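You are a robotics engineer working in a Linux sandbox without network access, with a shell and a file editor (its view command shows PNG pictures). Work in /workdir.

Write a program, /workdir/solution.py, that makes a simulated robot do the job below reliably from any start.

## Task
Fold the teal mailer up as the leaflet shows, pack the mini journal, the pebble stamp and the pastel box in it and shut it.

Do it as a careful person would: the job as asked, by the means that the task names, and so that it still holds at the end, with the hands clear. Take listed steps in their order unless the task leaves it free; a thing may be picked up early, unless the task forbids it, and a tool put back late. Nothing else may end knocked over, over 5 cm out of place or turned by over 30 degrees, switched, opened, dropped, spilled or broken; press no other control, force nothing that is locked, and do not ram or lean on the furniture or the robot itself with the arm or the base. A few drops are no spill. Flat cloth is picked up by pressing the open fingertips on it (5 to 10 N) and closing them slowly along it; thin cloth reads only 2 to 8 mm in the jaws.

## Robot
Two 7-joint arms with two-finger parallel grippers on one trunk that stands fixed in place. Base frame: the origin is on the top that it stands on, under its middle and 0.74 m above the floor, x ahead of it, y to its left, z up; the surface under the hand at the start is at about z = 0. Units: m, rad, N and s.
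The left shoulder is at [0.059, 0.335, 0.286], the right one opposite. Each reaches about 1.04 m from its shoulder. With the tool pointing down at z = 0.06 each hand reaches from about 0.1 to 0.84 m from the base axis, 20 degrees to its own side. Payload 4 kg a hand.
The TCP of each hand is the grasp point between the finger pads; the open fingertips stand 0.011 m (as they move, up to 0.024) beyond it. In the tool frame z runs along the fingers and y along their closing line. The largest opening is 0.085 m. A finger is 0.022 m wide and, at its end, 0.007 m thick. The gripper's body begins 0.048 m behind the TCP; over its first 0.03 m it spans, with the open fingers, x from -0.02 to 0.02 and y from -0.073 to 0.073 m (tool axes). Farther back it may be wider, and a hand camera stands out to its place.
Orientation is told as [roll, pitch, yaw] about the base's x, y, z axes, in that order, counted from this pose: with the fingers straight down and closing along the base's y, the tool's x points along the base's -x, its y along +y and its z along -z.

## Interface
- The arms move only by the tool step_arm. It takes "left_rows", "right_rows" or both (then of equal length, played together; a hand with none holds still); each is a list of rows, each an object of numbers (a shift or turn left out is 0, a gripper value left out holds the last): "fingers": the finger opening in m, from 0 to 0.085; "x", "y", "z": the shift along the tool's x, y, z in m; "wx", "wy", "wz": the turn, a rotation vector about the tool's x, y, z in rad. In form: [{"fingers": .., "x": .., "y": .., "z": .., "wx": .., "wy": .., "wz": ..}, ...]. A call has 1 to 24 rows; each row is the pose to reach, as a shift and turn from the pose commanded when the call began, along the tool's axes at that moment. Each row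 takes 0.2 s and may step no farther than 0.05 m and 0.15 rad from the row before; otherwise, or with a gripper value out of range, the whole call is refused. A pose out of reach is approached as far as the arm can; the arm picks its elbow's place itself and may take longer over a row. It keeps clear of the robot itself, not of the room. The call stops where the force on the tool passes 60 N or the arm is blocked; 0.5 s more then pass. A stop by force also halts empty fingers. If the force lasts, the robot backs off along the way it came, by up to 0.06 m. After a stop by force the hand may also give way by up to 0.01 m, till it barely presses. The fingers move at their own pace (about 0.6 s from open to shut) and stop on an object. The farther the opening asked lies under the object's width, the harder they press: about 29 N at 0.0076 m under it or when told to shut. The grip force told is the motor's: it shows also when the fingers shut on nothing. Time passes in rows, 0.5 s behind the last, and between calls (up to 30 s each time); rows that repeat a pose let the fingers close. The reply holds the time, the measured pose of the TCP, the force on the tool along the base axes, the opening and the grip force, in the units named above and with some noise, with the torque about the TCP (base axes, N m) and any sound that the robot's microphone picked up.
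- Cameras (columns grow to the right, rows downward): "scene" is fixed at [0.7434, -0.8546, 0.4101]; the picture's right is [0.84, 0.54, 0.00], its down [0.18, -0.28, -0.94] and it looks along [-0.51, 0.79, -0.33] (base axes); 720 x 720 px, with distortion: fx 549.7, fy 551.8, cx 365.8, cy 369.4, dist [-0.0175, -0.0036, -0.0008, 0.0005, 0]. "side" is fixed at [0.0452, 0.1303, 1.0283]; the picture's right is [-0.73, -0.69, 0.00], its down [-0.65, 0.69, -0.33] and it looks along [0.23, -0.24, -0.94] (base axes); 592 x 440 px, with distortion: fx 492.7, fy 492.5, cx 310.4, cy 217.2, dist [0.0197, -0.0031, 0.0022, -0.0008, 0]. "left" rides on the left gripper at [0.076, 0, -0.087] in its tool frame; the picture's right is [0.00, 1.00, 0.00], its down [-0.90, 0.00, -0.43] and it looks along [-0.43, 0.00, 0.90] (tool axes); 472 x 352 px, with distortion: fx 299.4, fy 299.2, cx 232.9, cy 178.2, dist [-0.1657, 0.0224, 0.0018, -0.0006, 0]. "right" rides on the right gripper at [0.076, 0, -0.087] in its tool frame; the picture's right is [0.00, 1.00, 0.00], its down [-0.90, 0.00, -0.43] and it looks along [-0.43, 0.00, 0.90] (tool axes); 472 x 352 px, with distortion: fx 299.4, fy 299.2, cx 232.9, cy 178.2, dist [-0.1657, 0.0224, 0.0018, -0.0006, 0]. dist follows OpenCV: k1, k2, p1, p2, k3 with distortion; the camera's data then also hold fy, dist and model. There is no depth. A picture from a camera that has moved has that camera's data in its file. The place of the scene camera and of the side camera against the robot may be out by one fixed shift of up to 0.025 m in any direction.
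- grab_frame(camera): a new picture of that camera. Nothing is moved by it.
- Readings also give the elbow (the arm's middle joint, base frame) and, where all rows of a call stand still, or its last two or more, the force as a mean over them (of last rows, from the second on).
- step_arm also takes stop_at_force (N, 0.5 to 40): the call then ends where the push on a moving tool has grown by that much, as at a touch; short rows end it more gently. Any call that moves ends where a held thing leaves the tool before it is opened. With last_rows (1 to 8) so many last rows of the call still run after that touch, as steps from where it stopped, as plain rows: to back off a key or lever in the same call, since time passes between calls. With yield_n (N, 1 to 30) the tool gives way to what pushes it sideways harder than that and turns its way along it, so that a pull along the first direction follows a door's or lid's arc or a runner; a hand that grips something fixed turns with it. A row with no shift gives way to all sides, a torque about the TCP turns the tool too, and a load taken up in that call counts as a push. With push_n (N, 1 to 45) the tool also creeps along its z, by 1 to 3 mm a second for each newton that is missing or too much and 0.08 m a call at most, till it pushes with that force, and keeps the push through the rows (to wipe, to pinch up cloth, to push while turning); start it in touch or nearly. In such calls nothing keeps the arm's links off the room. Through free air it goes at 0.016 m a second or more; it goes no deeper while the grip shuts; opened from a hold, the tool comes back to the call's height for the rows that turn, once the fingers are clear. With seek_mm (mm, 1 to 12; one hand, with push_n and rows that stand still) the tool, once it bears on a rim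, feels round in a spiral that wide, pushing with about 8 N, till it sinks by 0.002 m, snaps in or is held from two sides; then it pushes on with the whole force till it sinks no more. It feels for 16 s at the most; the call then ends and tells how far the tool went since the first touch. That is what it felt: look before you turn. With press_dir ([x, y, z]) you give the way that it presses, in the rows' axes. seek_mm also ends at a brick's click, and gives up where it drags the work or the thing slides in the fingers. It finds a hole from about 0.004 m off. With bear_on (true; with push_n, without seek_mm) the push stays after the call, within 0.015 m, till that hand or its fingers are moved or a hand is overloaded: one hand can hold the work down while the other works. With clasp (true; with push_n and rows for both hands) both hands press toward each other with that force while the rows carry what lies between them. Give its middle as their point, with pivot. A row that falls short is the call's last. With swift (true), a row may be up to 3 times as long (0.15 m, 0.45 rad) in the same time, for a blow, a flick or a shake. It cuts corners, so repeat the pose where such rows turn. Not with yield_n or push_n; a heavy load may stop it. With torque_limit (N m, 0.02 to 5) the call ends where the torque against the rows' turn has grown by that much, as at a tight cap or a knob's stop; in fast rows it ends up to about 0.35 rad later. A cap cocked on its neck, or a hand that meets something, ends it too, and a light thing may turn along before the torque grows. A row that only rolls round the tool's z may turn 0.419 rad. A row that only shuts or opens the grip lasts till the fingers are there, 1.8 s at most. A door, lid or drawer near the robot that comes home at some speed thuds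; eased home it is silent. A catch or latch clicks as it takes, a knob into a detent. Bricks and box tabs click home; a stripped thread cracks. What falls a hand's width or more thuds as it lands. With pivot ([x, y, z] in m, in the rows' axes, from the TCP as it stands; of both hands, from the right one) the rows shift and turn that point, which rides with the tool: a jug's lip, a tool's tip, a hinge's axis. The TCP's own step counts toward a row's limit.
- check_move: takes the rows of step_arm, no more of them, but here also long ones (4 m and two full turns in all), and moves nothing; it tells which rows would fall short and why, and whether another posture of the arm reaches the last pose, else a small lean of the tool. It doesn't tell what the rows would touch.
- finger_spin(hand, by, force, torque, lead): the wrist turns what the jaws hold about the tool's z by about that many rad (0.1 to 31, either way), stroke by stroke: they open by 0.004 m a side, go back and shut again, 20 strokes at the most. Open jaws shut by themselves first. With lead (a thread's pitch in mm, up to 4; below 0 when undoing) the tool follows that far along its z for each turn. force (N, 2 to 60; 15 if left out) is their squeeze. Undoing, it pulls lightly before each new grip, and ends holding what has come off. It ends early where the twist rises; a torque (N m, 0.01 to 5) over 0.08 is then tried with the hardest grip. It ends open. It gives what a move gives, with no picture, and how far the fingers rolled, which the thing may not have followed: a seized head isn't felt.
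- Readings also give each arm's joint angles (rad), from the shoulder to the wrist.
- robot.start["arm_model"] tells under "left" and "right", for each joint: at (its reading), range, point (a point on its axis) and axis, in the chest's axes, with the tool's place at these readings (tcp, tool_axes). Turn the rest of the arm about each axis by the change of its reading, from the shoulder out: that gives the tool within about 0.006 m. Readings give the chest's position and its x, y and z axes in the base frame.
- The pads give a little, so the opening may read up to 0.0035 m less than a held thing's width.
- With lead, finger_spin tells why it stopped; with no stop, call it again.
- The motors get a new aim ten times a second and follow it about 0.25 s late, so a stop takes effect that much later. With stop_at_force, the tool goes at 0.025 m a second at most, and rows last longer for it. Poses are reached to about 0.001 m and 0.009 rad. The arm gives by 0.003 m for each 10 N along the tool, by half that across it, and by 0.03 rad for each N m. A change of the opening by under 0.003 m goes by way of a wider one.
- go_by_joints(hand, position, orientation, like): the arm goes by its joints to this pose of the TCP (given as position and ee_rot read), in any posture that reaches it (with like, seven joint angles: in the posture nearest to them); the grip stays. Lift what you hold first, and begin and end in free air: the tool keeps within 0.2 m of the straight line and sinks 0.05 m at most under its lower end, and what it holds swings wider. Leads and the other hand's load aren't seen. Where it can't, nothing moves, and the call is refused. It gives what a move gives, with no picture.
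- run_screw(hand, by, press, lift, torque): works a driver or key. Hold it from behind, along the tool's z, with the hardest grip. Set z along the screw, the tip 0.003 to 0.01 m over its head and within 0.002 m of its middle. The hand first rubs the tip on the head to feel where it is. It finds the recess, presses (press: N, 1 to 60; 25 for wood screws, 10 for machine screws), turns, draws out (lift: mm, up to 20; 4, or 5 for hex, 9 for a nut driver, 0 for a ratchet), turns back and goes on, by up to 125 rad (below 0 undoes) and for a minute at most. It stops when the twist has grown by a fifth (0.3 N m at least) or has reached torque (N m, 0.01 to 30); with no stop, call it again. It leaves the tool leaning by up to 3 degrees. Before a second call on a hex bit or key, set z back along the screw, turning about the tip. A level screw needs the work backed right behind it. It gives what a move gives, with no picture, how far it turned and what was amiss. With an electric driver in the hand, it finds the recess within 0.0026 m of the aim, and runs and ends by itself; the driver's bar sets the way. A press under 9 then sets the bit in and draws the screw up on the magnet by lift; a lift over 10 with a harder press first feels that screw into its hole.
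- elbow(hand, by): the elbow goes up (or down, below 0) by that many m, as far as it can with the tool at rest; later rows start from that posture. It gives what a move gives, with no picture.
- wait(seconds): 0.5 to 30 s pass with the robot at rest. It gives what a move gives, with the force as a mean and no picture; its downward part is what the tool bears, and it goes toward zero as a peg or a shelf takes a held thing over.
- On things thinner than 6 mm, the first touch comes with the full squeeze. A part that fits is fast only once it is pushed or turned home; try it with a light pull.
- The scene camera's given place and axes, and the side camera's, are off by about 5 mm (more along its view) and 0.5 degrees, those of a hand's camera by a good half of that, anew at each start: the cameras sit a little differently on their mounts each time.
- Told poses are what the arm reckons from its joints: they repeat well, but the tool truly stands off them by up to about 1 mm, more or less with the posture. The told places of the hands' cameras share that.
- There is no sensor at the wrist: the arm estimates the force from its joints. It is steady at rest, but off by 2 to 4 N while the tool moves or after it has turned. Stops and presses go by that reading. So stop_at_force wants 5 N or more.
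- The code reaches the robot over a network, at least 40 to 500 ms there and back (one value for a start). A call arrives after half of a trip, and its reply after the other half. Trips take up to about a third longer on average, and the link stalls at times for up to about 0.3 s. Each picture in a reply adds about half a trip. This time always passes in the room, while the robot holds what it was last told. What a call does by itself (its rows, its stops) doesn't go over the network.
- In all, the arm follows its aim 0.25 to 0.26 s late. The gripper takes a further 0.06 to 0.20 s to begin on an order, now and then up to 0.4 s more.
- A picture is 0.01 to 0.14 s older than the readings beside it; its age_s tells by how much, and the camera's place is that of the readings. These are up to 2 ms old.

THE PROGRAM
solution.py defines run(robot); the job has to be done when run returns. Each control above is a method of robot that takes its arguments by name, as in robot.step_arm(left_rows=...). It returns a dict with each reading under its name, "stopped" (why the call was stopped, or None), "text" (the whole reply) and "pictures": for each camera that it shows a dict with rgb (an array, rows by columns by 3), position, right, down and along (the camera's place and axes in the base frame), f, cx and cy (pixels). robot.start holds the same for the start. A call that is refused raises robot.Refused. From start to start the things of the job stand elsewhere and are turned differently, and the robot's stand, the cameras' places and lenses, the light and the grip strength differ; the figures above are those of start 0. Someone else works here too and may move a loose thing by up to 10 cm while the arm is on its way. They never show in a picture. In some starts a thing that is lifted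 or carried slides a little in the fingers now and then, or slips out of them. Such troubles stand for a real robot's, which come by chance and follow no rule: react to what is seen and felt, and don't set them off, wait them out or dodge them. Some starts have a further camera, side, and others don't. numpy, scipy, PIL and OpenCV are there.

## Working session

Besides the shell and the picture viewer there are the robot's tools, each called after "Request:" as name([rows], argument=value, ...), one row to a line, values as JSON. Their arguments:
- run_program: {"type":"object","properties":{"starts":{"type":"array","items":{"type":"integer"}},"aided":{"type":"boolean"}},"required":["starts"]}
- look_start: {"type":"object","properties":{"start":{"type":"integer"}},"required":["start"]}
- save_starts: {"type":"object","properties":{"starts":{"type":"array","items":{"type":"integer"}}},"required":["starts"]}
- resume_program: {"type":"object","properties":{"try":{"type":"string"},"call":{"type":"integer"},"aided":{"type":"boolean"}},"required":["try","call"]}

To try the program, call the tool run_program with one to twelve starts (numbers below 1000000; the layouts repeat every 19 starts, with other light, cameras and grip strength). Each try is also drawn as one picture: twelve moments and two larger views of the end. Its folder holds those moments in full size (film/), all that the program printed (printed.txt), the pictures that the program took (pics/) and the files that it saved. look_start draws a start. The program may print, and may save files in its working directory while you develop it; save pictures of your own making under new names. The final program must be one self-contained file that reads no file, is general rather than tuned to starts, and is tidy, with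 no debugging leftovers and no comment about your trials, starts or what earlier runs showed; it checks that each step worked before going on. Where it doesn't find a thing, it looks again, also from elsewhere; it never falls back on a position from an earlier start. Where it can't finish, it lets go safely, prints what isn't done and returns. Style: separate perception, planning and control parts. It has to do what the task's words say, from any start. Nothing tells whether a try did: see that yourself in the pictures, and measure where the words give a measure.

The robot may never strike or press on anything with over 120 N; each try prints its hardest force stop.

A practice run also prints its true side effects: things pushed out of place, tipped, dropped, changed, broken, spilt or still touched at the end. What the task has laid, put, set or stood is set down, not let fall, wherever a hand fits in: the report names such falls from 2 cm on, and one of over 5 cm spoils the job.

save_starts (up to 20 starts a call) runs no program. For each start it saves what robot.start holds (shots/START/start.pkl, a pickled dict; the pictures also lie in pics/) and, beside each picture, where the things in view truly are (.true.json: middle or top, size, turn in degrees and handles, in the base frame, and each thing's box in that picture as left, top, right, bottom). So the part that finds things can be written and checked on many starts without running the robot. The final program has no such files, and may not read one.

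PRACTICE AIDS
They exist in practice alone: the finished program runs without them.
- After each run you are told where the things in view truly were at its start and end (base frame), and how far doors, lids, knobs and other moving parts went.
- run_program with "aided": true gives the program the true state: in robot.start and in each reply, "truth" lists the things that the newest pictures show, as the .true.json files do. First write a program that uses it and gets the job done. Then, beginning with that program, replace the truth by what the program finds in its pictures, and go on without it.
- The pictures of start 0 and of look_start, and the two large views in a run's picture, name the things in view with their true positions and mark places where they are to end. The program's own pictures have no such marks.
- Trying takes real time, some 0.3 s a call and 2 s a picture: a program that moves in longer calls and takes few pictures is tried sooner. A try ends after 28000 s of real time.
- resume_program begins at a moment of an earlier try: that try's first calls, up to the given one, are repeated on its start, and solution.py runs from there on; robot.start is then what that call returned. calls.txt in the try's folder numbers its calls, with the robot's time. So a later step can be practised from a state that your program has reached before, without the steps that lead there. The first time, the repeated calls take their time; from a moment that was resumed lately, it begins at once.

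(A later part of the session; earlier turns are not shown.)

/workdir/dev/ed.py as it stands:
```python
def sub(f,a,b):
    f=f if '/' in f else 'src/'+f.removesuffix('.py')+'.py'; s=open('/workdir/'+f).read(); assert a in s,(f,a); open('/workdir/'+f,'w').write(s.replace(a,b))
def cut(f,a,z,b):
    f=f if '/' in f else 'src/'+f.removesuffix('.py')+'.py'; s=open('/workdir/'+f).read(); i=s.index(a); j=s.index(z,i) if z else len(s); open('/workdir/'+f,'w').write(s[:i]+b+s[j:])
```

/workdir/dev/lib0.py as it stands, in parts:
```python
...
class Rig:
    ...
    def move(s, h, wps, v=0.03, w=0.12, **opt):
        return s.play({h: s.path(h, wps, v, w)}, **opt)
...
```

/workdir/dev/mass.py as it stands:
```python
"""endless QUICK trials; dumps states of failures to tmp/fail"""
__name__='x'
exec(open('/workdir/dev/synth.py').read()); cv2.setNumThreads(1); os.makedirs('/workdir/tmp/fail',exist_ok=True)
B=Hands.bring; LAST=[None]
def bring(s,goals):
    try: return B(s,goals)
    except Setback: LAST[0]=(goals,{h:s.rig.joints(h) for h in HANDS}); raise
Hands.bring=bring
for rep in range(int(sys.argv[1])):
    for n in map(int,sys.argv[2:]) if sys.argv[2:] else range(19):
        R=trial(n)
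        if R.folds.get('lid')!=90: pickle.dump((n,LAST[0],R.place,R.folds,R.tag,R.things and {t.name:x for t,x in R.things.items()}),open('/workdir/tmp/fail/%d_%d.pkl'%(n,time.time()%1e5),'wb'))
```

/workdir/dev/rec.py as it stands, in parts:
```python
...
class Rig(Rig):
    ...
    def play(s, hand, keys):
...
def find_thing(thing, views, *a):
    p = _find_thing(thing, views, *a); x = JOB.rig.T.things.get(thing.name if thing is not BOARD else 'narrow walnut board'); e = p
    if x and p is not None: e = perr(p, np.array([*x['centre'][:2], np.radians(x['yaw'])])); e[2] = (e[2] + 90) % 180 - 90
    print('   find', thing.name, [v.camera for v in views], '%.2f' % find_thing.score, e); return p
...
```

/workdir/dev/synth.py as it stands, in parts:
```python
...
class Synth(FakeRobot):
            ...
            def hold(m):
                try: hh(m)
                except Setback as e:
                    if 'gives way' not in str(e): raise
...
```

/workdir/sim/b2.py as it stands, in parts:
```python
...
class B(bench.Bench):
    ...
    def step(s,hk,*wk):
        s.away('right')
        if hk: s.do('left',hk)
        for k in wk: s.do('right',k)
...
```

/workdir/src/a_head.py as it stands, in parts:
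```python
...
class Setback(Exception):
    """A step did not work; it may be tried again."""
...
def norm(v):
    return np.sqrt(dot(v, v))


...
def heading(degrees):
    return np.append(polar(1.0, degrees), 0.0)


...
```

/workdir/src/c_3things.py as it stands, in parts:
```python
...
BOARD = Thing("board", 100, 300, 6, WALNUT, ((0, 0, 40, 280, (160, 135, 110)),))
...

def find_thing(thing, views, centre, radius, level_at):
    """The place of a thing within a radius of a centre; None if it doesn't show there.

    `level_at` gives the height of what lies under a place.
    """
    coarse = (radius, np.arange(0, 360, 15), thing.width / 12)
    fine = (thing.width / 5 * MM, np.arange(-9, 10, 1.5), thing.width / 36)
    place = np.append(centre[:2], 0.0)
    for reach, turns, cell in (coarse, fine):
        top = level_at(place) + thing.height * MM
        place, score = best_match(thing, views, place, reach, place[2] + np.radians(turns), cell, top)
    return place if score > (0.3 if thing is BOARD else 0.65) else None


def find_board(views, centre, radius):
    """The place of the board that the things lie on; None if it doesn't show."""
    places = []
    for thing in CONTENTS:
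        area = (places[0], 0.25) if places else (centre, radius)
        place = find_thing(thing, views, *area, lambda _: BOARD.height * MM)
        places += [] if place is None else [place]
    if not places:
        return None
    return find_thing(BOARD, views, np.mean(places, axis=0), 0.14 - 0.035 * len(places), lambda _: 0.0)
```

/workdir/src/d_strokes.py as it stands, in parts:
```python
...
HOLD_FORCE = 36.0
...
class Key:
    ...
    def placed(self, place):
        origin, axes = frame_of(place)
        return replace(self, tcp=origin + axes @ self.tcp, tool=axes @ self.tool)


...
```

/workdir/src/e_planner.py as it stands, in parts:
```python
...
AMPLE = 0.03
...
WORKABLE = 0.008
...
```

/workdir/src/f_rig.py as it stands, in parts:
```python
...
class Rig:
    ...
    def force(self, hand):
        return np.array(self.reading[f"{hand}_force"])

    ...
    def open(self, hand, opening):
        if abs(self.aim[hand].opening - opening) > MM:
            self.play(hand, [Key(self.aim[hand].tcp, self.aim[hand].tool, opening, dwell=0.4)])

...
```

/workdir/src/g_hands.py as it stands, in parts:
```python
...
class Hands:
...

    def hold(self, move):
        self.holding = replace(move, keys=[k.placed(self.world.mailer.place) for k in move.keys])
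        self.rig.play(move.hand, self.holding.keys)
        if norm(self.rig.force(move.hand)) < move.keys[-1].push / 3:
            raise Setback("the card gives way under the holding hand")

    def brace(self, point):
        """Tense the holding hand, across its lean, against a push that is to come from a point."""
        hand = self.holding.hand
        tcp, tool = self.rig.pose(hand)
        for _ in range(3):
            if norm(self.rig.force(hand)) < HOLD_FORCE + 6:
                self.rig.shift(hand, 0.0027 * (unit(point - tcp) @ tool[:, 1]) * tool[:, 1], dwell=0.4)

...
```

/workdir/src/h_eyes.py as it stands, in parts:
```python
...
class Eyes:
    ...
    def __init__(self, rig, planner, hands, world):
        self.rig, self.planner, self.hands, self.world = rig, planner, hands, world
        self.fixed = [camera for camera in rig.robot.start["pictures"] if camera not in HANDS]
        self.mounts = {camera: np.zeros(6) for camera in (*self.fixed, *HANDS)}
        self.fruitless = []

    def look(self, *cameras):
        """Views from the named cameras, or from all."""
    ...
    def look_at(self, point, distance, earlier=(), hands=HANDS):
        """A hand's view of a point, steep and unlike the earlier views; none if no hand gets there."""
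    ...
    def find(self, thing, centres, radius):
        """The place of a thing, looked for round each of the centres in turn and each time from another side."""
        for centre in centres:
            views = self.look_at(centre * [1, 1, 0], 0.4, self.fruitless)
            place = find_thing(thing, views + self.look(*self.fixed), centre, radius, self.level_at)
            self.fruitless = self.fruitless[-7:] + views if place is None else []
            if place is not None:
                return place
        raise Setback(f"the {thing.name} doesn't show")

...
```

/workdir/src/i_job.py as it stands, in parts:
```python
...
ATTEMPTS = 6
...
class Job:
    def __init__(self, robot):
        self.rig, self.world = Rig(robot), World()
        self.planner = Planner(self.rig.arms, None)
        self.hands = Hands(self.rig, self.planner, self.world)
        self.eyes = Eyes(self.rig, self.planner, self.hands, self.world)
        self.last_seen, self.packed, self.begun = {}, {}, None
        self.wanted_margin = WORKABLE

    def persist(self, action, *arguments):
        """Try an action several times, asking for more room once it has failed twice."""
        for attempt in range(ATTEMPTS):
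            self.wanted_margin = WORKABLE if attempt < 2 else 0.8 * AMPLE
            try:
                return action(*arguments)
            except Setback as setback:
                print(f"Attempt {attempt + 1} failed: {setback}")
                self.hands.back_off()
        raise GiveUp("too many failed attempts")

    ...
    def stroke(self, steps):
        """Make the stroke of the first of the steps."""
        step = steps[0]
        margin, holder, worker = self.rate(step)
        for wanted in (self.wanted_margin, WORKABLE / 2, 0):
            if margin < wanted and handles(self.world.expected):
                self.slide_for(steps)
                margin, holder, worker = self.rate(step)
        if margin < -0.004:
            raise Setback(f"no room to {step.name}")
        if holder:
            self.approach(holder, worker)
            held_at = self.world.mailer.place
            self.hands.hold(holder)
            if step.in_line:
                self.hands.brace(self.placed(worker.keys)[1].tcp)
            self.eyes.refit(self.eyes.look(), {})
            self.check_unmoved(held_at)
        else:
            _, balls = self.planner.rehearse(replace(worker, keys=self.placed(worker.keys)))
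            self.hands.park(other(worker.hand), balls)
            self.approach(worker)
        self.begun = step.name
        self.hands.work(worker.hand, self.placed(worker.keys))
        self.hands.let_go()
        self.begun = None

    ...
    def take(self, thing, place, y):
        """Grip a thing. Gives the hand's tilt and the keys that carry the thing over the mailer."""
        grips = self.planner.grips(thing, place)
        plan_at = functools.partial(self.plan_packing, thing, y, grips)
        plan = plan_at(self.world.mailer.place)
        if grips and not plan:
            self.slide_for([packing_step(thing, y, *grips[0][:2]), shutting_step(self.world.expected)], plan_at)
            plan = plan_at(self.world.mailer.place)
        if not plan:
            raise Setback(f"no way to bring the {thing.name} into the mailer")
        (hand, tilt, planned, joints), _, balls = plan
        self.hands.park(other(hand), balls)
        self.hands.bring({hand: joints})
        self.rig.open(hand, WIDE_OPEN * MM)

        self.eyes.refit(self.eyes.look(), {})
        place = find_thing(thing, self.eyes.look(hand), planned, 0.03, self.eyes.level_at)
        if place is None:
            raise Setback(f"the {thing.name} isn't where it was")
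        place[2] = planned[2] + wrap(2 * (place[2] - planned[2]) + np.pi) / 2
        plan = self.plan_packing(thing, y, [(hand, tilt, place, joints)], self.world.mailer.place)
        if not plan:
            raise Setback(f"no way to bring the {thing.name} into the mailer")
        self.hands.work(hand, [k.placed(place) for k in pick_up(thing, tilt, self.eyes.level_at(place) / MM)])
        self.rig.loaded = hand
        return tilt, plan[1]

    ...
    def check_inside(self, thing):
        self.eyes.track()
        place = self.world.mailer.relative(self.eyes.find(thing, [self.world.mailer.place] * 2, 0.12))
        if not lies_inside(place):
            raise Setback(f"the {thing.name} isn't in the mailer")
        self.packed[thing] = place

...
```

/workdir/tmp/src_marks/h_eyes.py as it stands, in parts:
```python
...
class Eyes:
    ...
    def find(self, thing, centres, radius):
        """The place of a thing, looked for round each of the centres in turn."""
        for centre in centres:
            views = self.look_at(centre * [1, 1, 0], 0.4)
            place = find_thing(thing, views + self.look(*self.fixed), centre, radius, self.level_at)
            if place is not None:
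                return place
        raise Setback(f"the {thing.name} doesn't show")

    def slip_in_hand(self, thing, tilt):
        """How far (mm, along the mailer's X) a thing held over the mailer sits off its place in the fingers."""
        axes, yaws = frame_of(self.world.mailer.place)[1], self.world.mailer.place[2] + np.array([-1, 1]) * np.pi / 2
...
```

View /workdir/tmp/m.png

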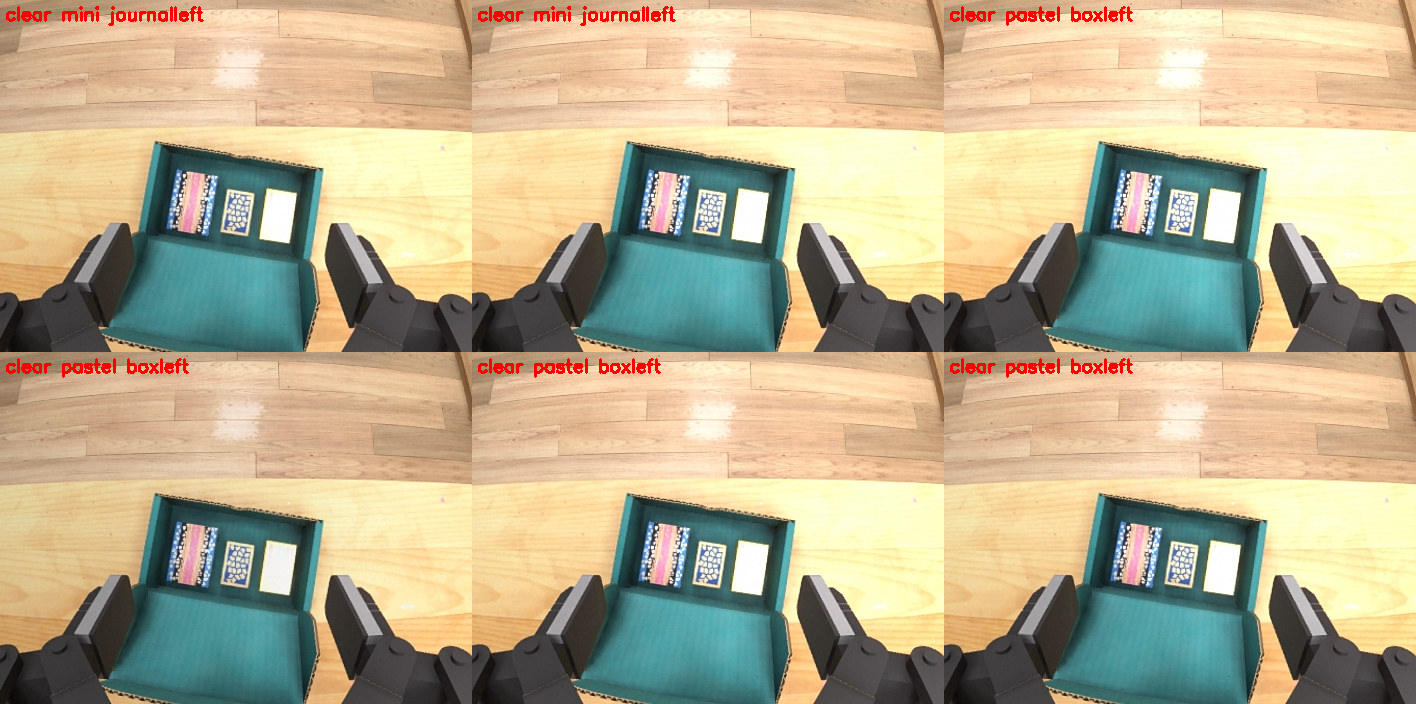

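```bash
cd /workdir; cat > tmp/e.py <<'E'
exec(open('/workdir/dev/ed.py').read())
sub('h_eyes','        self.fruitless = []\n','        self.misses = 0\n')
cut('h_eyes','''        """The place of a thing, looked for round each''','''            if place is not None:
                return place
        raise Setback(f"the {thing.name} doesn't show")''','''        """The place of a thing, looked for round each of the centres in turn.

        After a miss the camera moves aside, since glare can wash a top out.
        """
        for centre in centres:
            aside = 0.11 * heading(137 * self.misses) * (self.misses > 0)
            views = self.look_at(centre * [1, 1, 0] + aside, 0.4)
            place = find_thing(thing, views + self.look(*self.fixed), centre, radius, self.level_at)
            self.misses = self.misses + 1 if place is None else 0
''')
sub('c_3things','''def find_thing(thing, views, centre, radius, level_at):''','''def find_thing(thing, views, centre, radius, level_at, least_likeness=0.65):''')
sub('c_3things','''score > (0.3 if thing is BOARD else 0.65) else''','''score > least_likeness else''')
sub('c_3things','''len(places), lambda _: 0.0)''','''len(places), lambda _: 0.0, 0.3)''')
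sub('i_job','''planned, 0.03, self.eyes.level_at)''','''planned, 0.03, self.eyes.level_at, 0.65 - 0.05 * self.attempt)''')
sub('i_job','''[self.world.mailer.place] * 2, 0.12)''','''[self.world.mailer.place] * 3, 0.12)''')
sub('i_job','''        self.wanted_margin = WORKABLE

''','''        self.attempt = 0

''')
sub('i_job','''        """Try an action several times, asking for more room once it has failed twice."""
        for attempt in range(ATTEMPTS):
            self.wanted_margin = WORKABLE if attempt < 2 else 0.8 * AMPLE
''','''        """Try an action several times, backing off after each failure."""
        for attempt in range(ATTEMPTS):
            self.attempt = attempt
''')
sub('i_job','''        """Make the stroke of the first of the steps."""''','''        """Make the stroke of the first of the steps. Later attempts ask for more room and vary the holding force."""''')
sub('i_job','''(self.wanted_margin, WORKABLE / 2, 0)''','''(WORKABLE if self.attempt < 2 else 0.8 * AMPLE, WORKABLE / 2, 0)''')
sub('i_job','''            self.hands.hold(holder)
''','''            self.hands.hold(holder, 0.75 if step.in_line and self.attempt % 2 else 1)
''')
sub('g_hands','''    def hold(self, move):
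        self.holding = replace(move, keys=[k.placed(self.world.mailer.place) for k in move.keys])
        self.rig.play(move.hand, self.holding.keys)
        if norm(self.rig.force(move.hand)) < move.keys[-1].push / 3:
''','''    def hold(self, move, firmness):
        keys = [replace(k, push=firmness * k.push).placed(self.world.mailer.place) for k in move.keys]
        self.holding = replace(move, keys=keys)
        self.rig.play(move.hand, keys)
        if norm(self.rig.force(move.hand)) < keys[-1].push / 3:
''')
sub('g_hands','''< HOLD_FORCE + 6:''','''< self.holding.keys[-1].push + 6:''')
E
python3 tmp/e.py; grep -n -A16 'def find(' src/h_eyes.py; grep -n 'wanted_margin\|good_places\|\.hold(' src/*.py dev/rec.py dev/synth.py; cat dev/mk; export OMP_NUM_THREADS=1 OPENBLAS_NUM_THREADS=1 QUICK=1 REAL=1; (timeout 130 python3 -u dev/mass.py 1 1 > tmp/a1.txt 2>&1 &  timeout 130 python3 -u dev/mass.py 1 4 3 > tmp/a2.txt 2>&1; wait); tail -n 12 tmp/a1.txt tmp/a2.txt | cut -c1-400; cat src/[a-z]_*.py > tmp/final.py; python3 -m pyflakes tmp/final.py; awk 'length>120' tmp/final.py
```

```text
144:    def find(self, thing, centres, radius):
145-        """The place of a thing, looked for round each of the centres in turn.
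146-
147-        After a miss the camera moves aside, since glare can wash a top out.
148-        """
149-        for centre in centres:
150-            aside = 0.11 * heading(137 * self.misses) * (self.misses > 0)
151-            views = self.look_at(centre * [1, 1, 0] + aside, 0.4)
152-            place = find_thing(thing, views + self.look(*self.fixed), centre, radius, self.level_at)
153-            self.misses = self.misses + 1 if place is None else 0
154-            if place is not None:
155-                return place
156-        raise Setback(f"the {thing.name} doesn't show")
157-
158-    def slip_in_hand(self, thing, tilt):
159-        """How far (mm, along the mailer's X) a thing held over the mailer sits off its place in the fingers."""
160-        axes, yaws = frame_of(self.world.mailer.place)[1], self.world.mailer.place[2] + np.array([-1, 1]) * np.pi / 2
src/e_planner.py:224:    def good_places(self, steps, folds, place, things, least_x):
src/e_planner.py:268:            goals = self.good_places(steps, folds, place, things, least_x)
src/i_job.py:92:            self.hands.hold(holder, 0.75 if step.in_line and self.attempt % 2 else 1)
#!/bin/bash
cd /workdir; cat src/[a-z]_*.py dev/dbg.py "$@" > solution.py; python3 -c "import ast;ast.parse(open('solution.py').read())"
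==> tmp/a1.txt <==
1 survey 0s [0. 0. 0.](24 L31)<Stopped (trial.<locals>.J.__init__.<locals>.hold() takes 1 positional argument but 2 were given). Not done: fold it up, pack it, shut it.> sim 50s cpu 4s {}

==> tmp/a2.txt <==
4 survey 0s [0. 0. 0.](18 L43)<Stopped (trial.<locals>.J.__init__.<locals>.hold() takes 1 positional argument but 2 were given). Not done: fold it up, pack it, shut it.> sim 27s cpu 3s {}
3 survey 0s [0. 0. 0.](28 L10)<Stopped (trial.<locals>.J.__init__.<locals>.hold() takes 1 positional argument but 2 were given). Not done: fold it up, pack it, shut it.> sim 37s cpu 3s {}
python3.13: No module named pyflakes
```

```bash
cd /workdir; sed -i 's/(self.misses > 0)/(self.misses % 3 > 0)/' src/h_eyes.py; grep -n 'def hold' dev/synth.py | cut -c1-200; sed -i -E 's/def hold\((\w+)\):/def hold(\1,firm=1):/' dev/synth.py; export OMP_NUM_THREADS=1 OPENBLAS_NUM_THREADS=1 QUICK=1 REAL=1; (timeout 100 python3 -u dev/mass.py 1 1 > tmp/a1.txt 2>&1 &  timeout 100 python3 -u dev/mass.py 1 4 3 > tmp/a2.txt 2>&1; wait); tail -n 12 tmp/a1.txt tmp/a2.txt | cut -c1-600
```

```text
74:            def hold(m):
==> tmp/a1.txt <==
1 survey 0s [0. 0. 0.](24 L31)<Stopped (Hands.hold() missing 1 required positional argument: 'firmness'). Not done: fold it up, pack it, shut it.> sim 49s cpu 4s {}

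==> tmp/a2.txt <==
4 survey 0s [0. 0. 0.](18 L43)<Stopped (Hands.hold() missing 1 required positional argument: 'firmness'). Not done: fold it up, pack it, shut it.> sim 27s cpu 3s {}
3 survey 0s [0. 0. 0.](28 L10)<Stopped (Hands.hold() missing 1 required positional argument: 'firmness'). Not done: fold it up, pack it, shut it.> sim 37s cpu 3s {}
```

```bash
cd /workdir; sed -n 72,77p dev/synth.py | cut -c1-250; sed -i -E '74,77s/(\b[A-Za-z_0-9]+)\(m\)/\1(m,firm)/' dev/synth.py; export OMP_NUM_THREADS=1 OPENBLAS_NUM_THREADS=1 QUICK=1 REAL=1; (timeout 100 python3 -u dev/mass.py 1 1 > tmp/a1.txt 2>&1 &  timeout 100 python3 -u dev/mass.py 1 4 3 > tmp/a2.txt 2>&1; wait); tail -n 12 tmp/a1.txt tmp/a2.txt | cut -c1-600; cat dev/dbg.py | head -60
```

```text
            def g(step): R.folds|=step.leaves; s.rig.heard+='click click'; return f(step)
            s.eyes.shows_fold=g; hh=s.hands.hold
            def hold(m,firm=1):
                try: hh(m)
                except Setback as e:
                    if 'gives way' not in str(e): raise
==> tmp/a1.txt <==
1 survey 0s [0. 0. 0.](24 L31).(10 L4).[0.50 -69]...[0.06 52]..[0.39 74].......[0.04 -64].....[0.06 89]...PPP[0.01 13].<The mailer is folded, packed and shut.> sim 1370s cpu 77s {'stand': (4, 'shut the lid/row/1325')}

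==> tmp/a2.txt <==
4 survey 0s [0. 0. 0.](18 L43).(-58 L19)[0.08 36](28 L10).....[0.18 52]...[0.21 -99]...........[0.05 15]..PPP.<The mailer is folded, packed and shut.> sim 1246s cpu 54s {}

# ---- dev only
import builtins, os, time, pickle, traceback
_log = open('log.txt', 'w'); T0 = time.time()
def print(*a, **k): builtins.print(*a, file=_log, flush=True)
np.set_printoptions(suppress=True, precision=3, linewidth=200)
def start_no():
    m = re.search(r'start(\d+)', os.getcwd()); return int(m.group(1)) if m else -1
def short(n): return {'lid':'lid','tuck flap':'tuck','front wall':'front','back wall':'back'}.get(n) or ''.join(w[0] for w in n.split())
def extra(text): return [l[:170] for l in text.split('\n') if not l.startswith(('left_', 'right_', 'chest', 'time')) and 'allow' not in l and 'stops so far' not in l and l.strip()]
class Truth:
    def __init__(s, rig):
        s.rig = rig; s.fresh = set(); s.folds = {}; s.place = None; s.things = {}; s.old = {}; s.n = 0; s.oldp = np.zeros(3); s.tilt = 0; s.take(rig.robot.start)
    def take(s, r):
        t = r.get('truth')
        if not t: return
        T = {x['name']: x for x in (t['things'] if isinstance(t, dict) else t)}; s.things.update(T)
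        for k, x in T.items():
            if 'now' in x and k.startswith('teal mailer '): s.folds[k[12:]] = x['now']; s.fresh.add(k[12:])
        if 'teal mailer' not in T: return
        m = T['teal mailer']; s.tilt = m.get('tilt'); A = []; Bp = []
        for k, q in {'front wall': .0565, 'back wall': -.0565, 'right outer wall': .0982j, 'left outer wall': -.0982j}.items():
            x = T.get('teal mailer ' + k)
            if x: A.append(q); Bp.append(complex(*x['pivot'][:2]))
        if m['size'][2] < .005: A.append(0); Bp.append(complex(*m['centre'][:2]))
        if len(A) < 2: return
        A = np.array(A); Bp = np.array(Bp); th = np.angle(((Bp - Bp.mean()) * (A - A.mean()).conj()).sum()); c = Bp.mean() - A.mean() * np.exp(1j * th)
        s.place = np.array([c.real, c.imag, th])
    def look(s, cams=('side', 'scene'), tag=''):
        for c in cams:
            try: r = s.rig.robot.grab_frame(camera=c)
            except s.rig.robot.Refused: continue
            s.take(r); p = r['pictures'][c]
            d = np.append(s.place[:2], .06) - p['position']; z = d @ p['along']; u = (p['cx'] + p['f'] * (d @ p['right']) / z, p['cy'] + p['f'] * (d @ p['down']) / z); w = int(p['f'] * .46 / z)
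            im = cv2.resize(cv2.getRectSubPix(np.ascontiguousarray(p['rgb']), (w, w), tuple(map(float, u))), (360, 360), interpolation=cv2.INTER_CUBIC)
            cv2.imwrite('%s%03d_%s.jpg' % (c[:2], s.n, tag), im[:, :, ::-1])
        s.n += 1
    def points(s): return to_world(s.place, card_points(s.folds))
    def news(s):
        ch = {k: v for k, v in s.folds.items() if abs(v - s.old.get(k, 0)) > 1.4}; s.old.update(ch); out = ' '.join('%s=%.0f' % (short(k), v) for k, v in ch.items())
        if np.abs((s.place - s.oldp) * [1, 1, .1]).max() > .0015: s.oldp = s.place; out += ' BOX %.0f %.0f %.1f' % (*s.place[:2] * 1000, np.degrees(s.place[2]))
        return out + (' tilt%s' % s.tilt if s.tilt else '')
class Counter:
    def __init__(s, robot): s.r = robot; s.n = 0; s.start = dict(robot.start); s.start.setdefault('pictures', {}); s.start.setdefault('arm_model', ARM_MODEL); s.Refused = robot.Refused
    def __getattr__(s, k):
        def f(**a):
            try: out = getattr(s.r, k)(**a)
            except s.Refused as e: print('   REFUSED', k, str(e)[:160]); raise
            s.n += 1; return out
        return f
def status(rig, T, hand, tag):
    R = frame_of(T.place)[1]
    print(' %-5s' % tag, 'n%d t%.0f' % (rig.robot.n, rig.reading['time']), 'give', (R.T @ rig.give(hand) * 1000).round().astype(int), 'F', (R.T @ rig.reading[hand + '_force']).round().astype(int), 'w%.0f' % (rig.opening(hand) * 1000), T.news(), *extra(rig.heard.replace('time:', '\ntime:'))); rig.heard = ''
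def marked(rig, T, hand, keys):
    part = []
    for k in keys:
        part.append(k)
        if k.mark or k is keys[-1]:
            rig.play(hand, part); part = []; T.look(tag=k.mark or 'end'); status(rig, T, hand, k.mark or 'end')
class FakeRoom:
```

```bash
cd /workdir; dev/mk dev/rec.py; tail -5 solution.py; df -h /workdir | tail -1
```

```text
FORCE = 0
_run = run
def run(robot):
    try: _run(robot); JOB.head('end'); JOB.eyes.look('scene'); JOB.rig.aided and print(JOB.rig.T.news(), JOB.items())
    except Exception: print(traceback.format_exc()[-900:])
/dev/vda        252G   17G   65G  21% /
```

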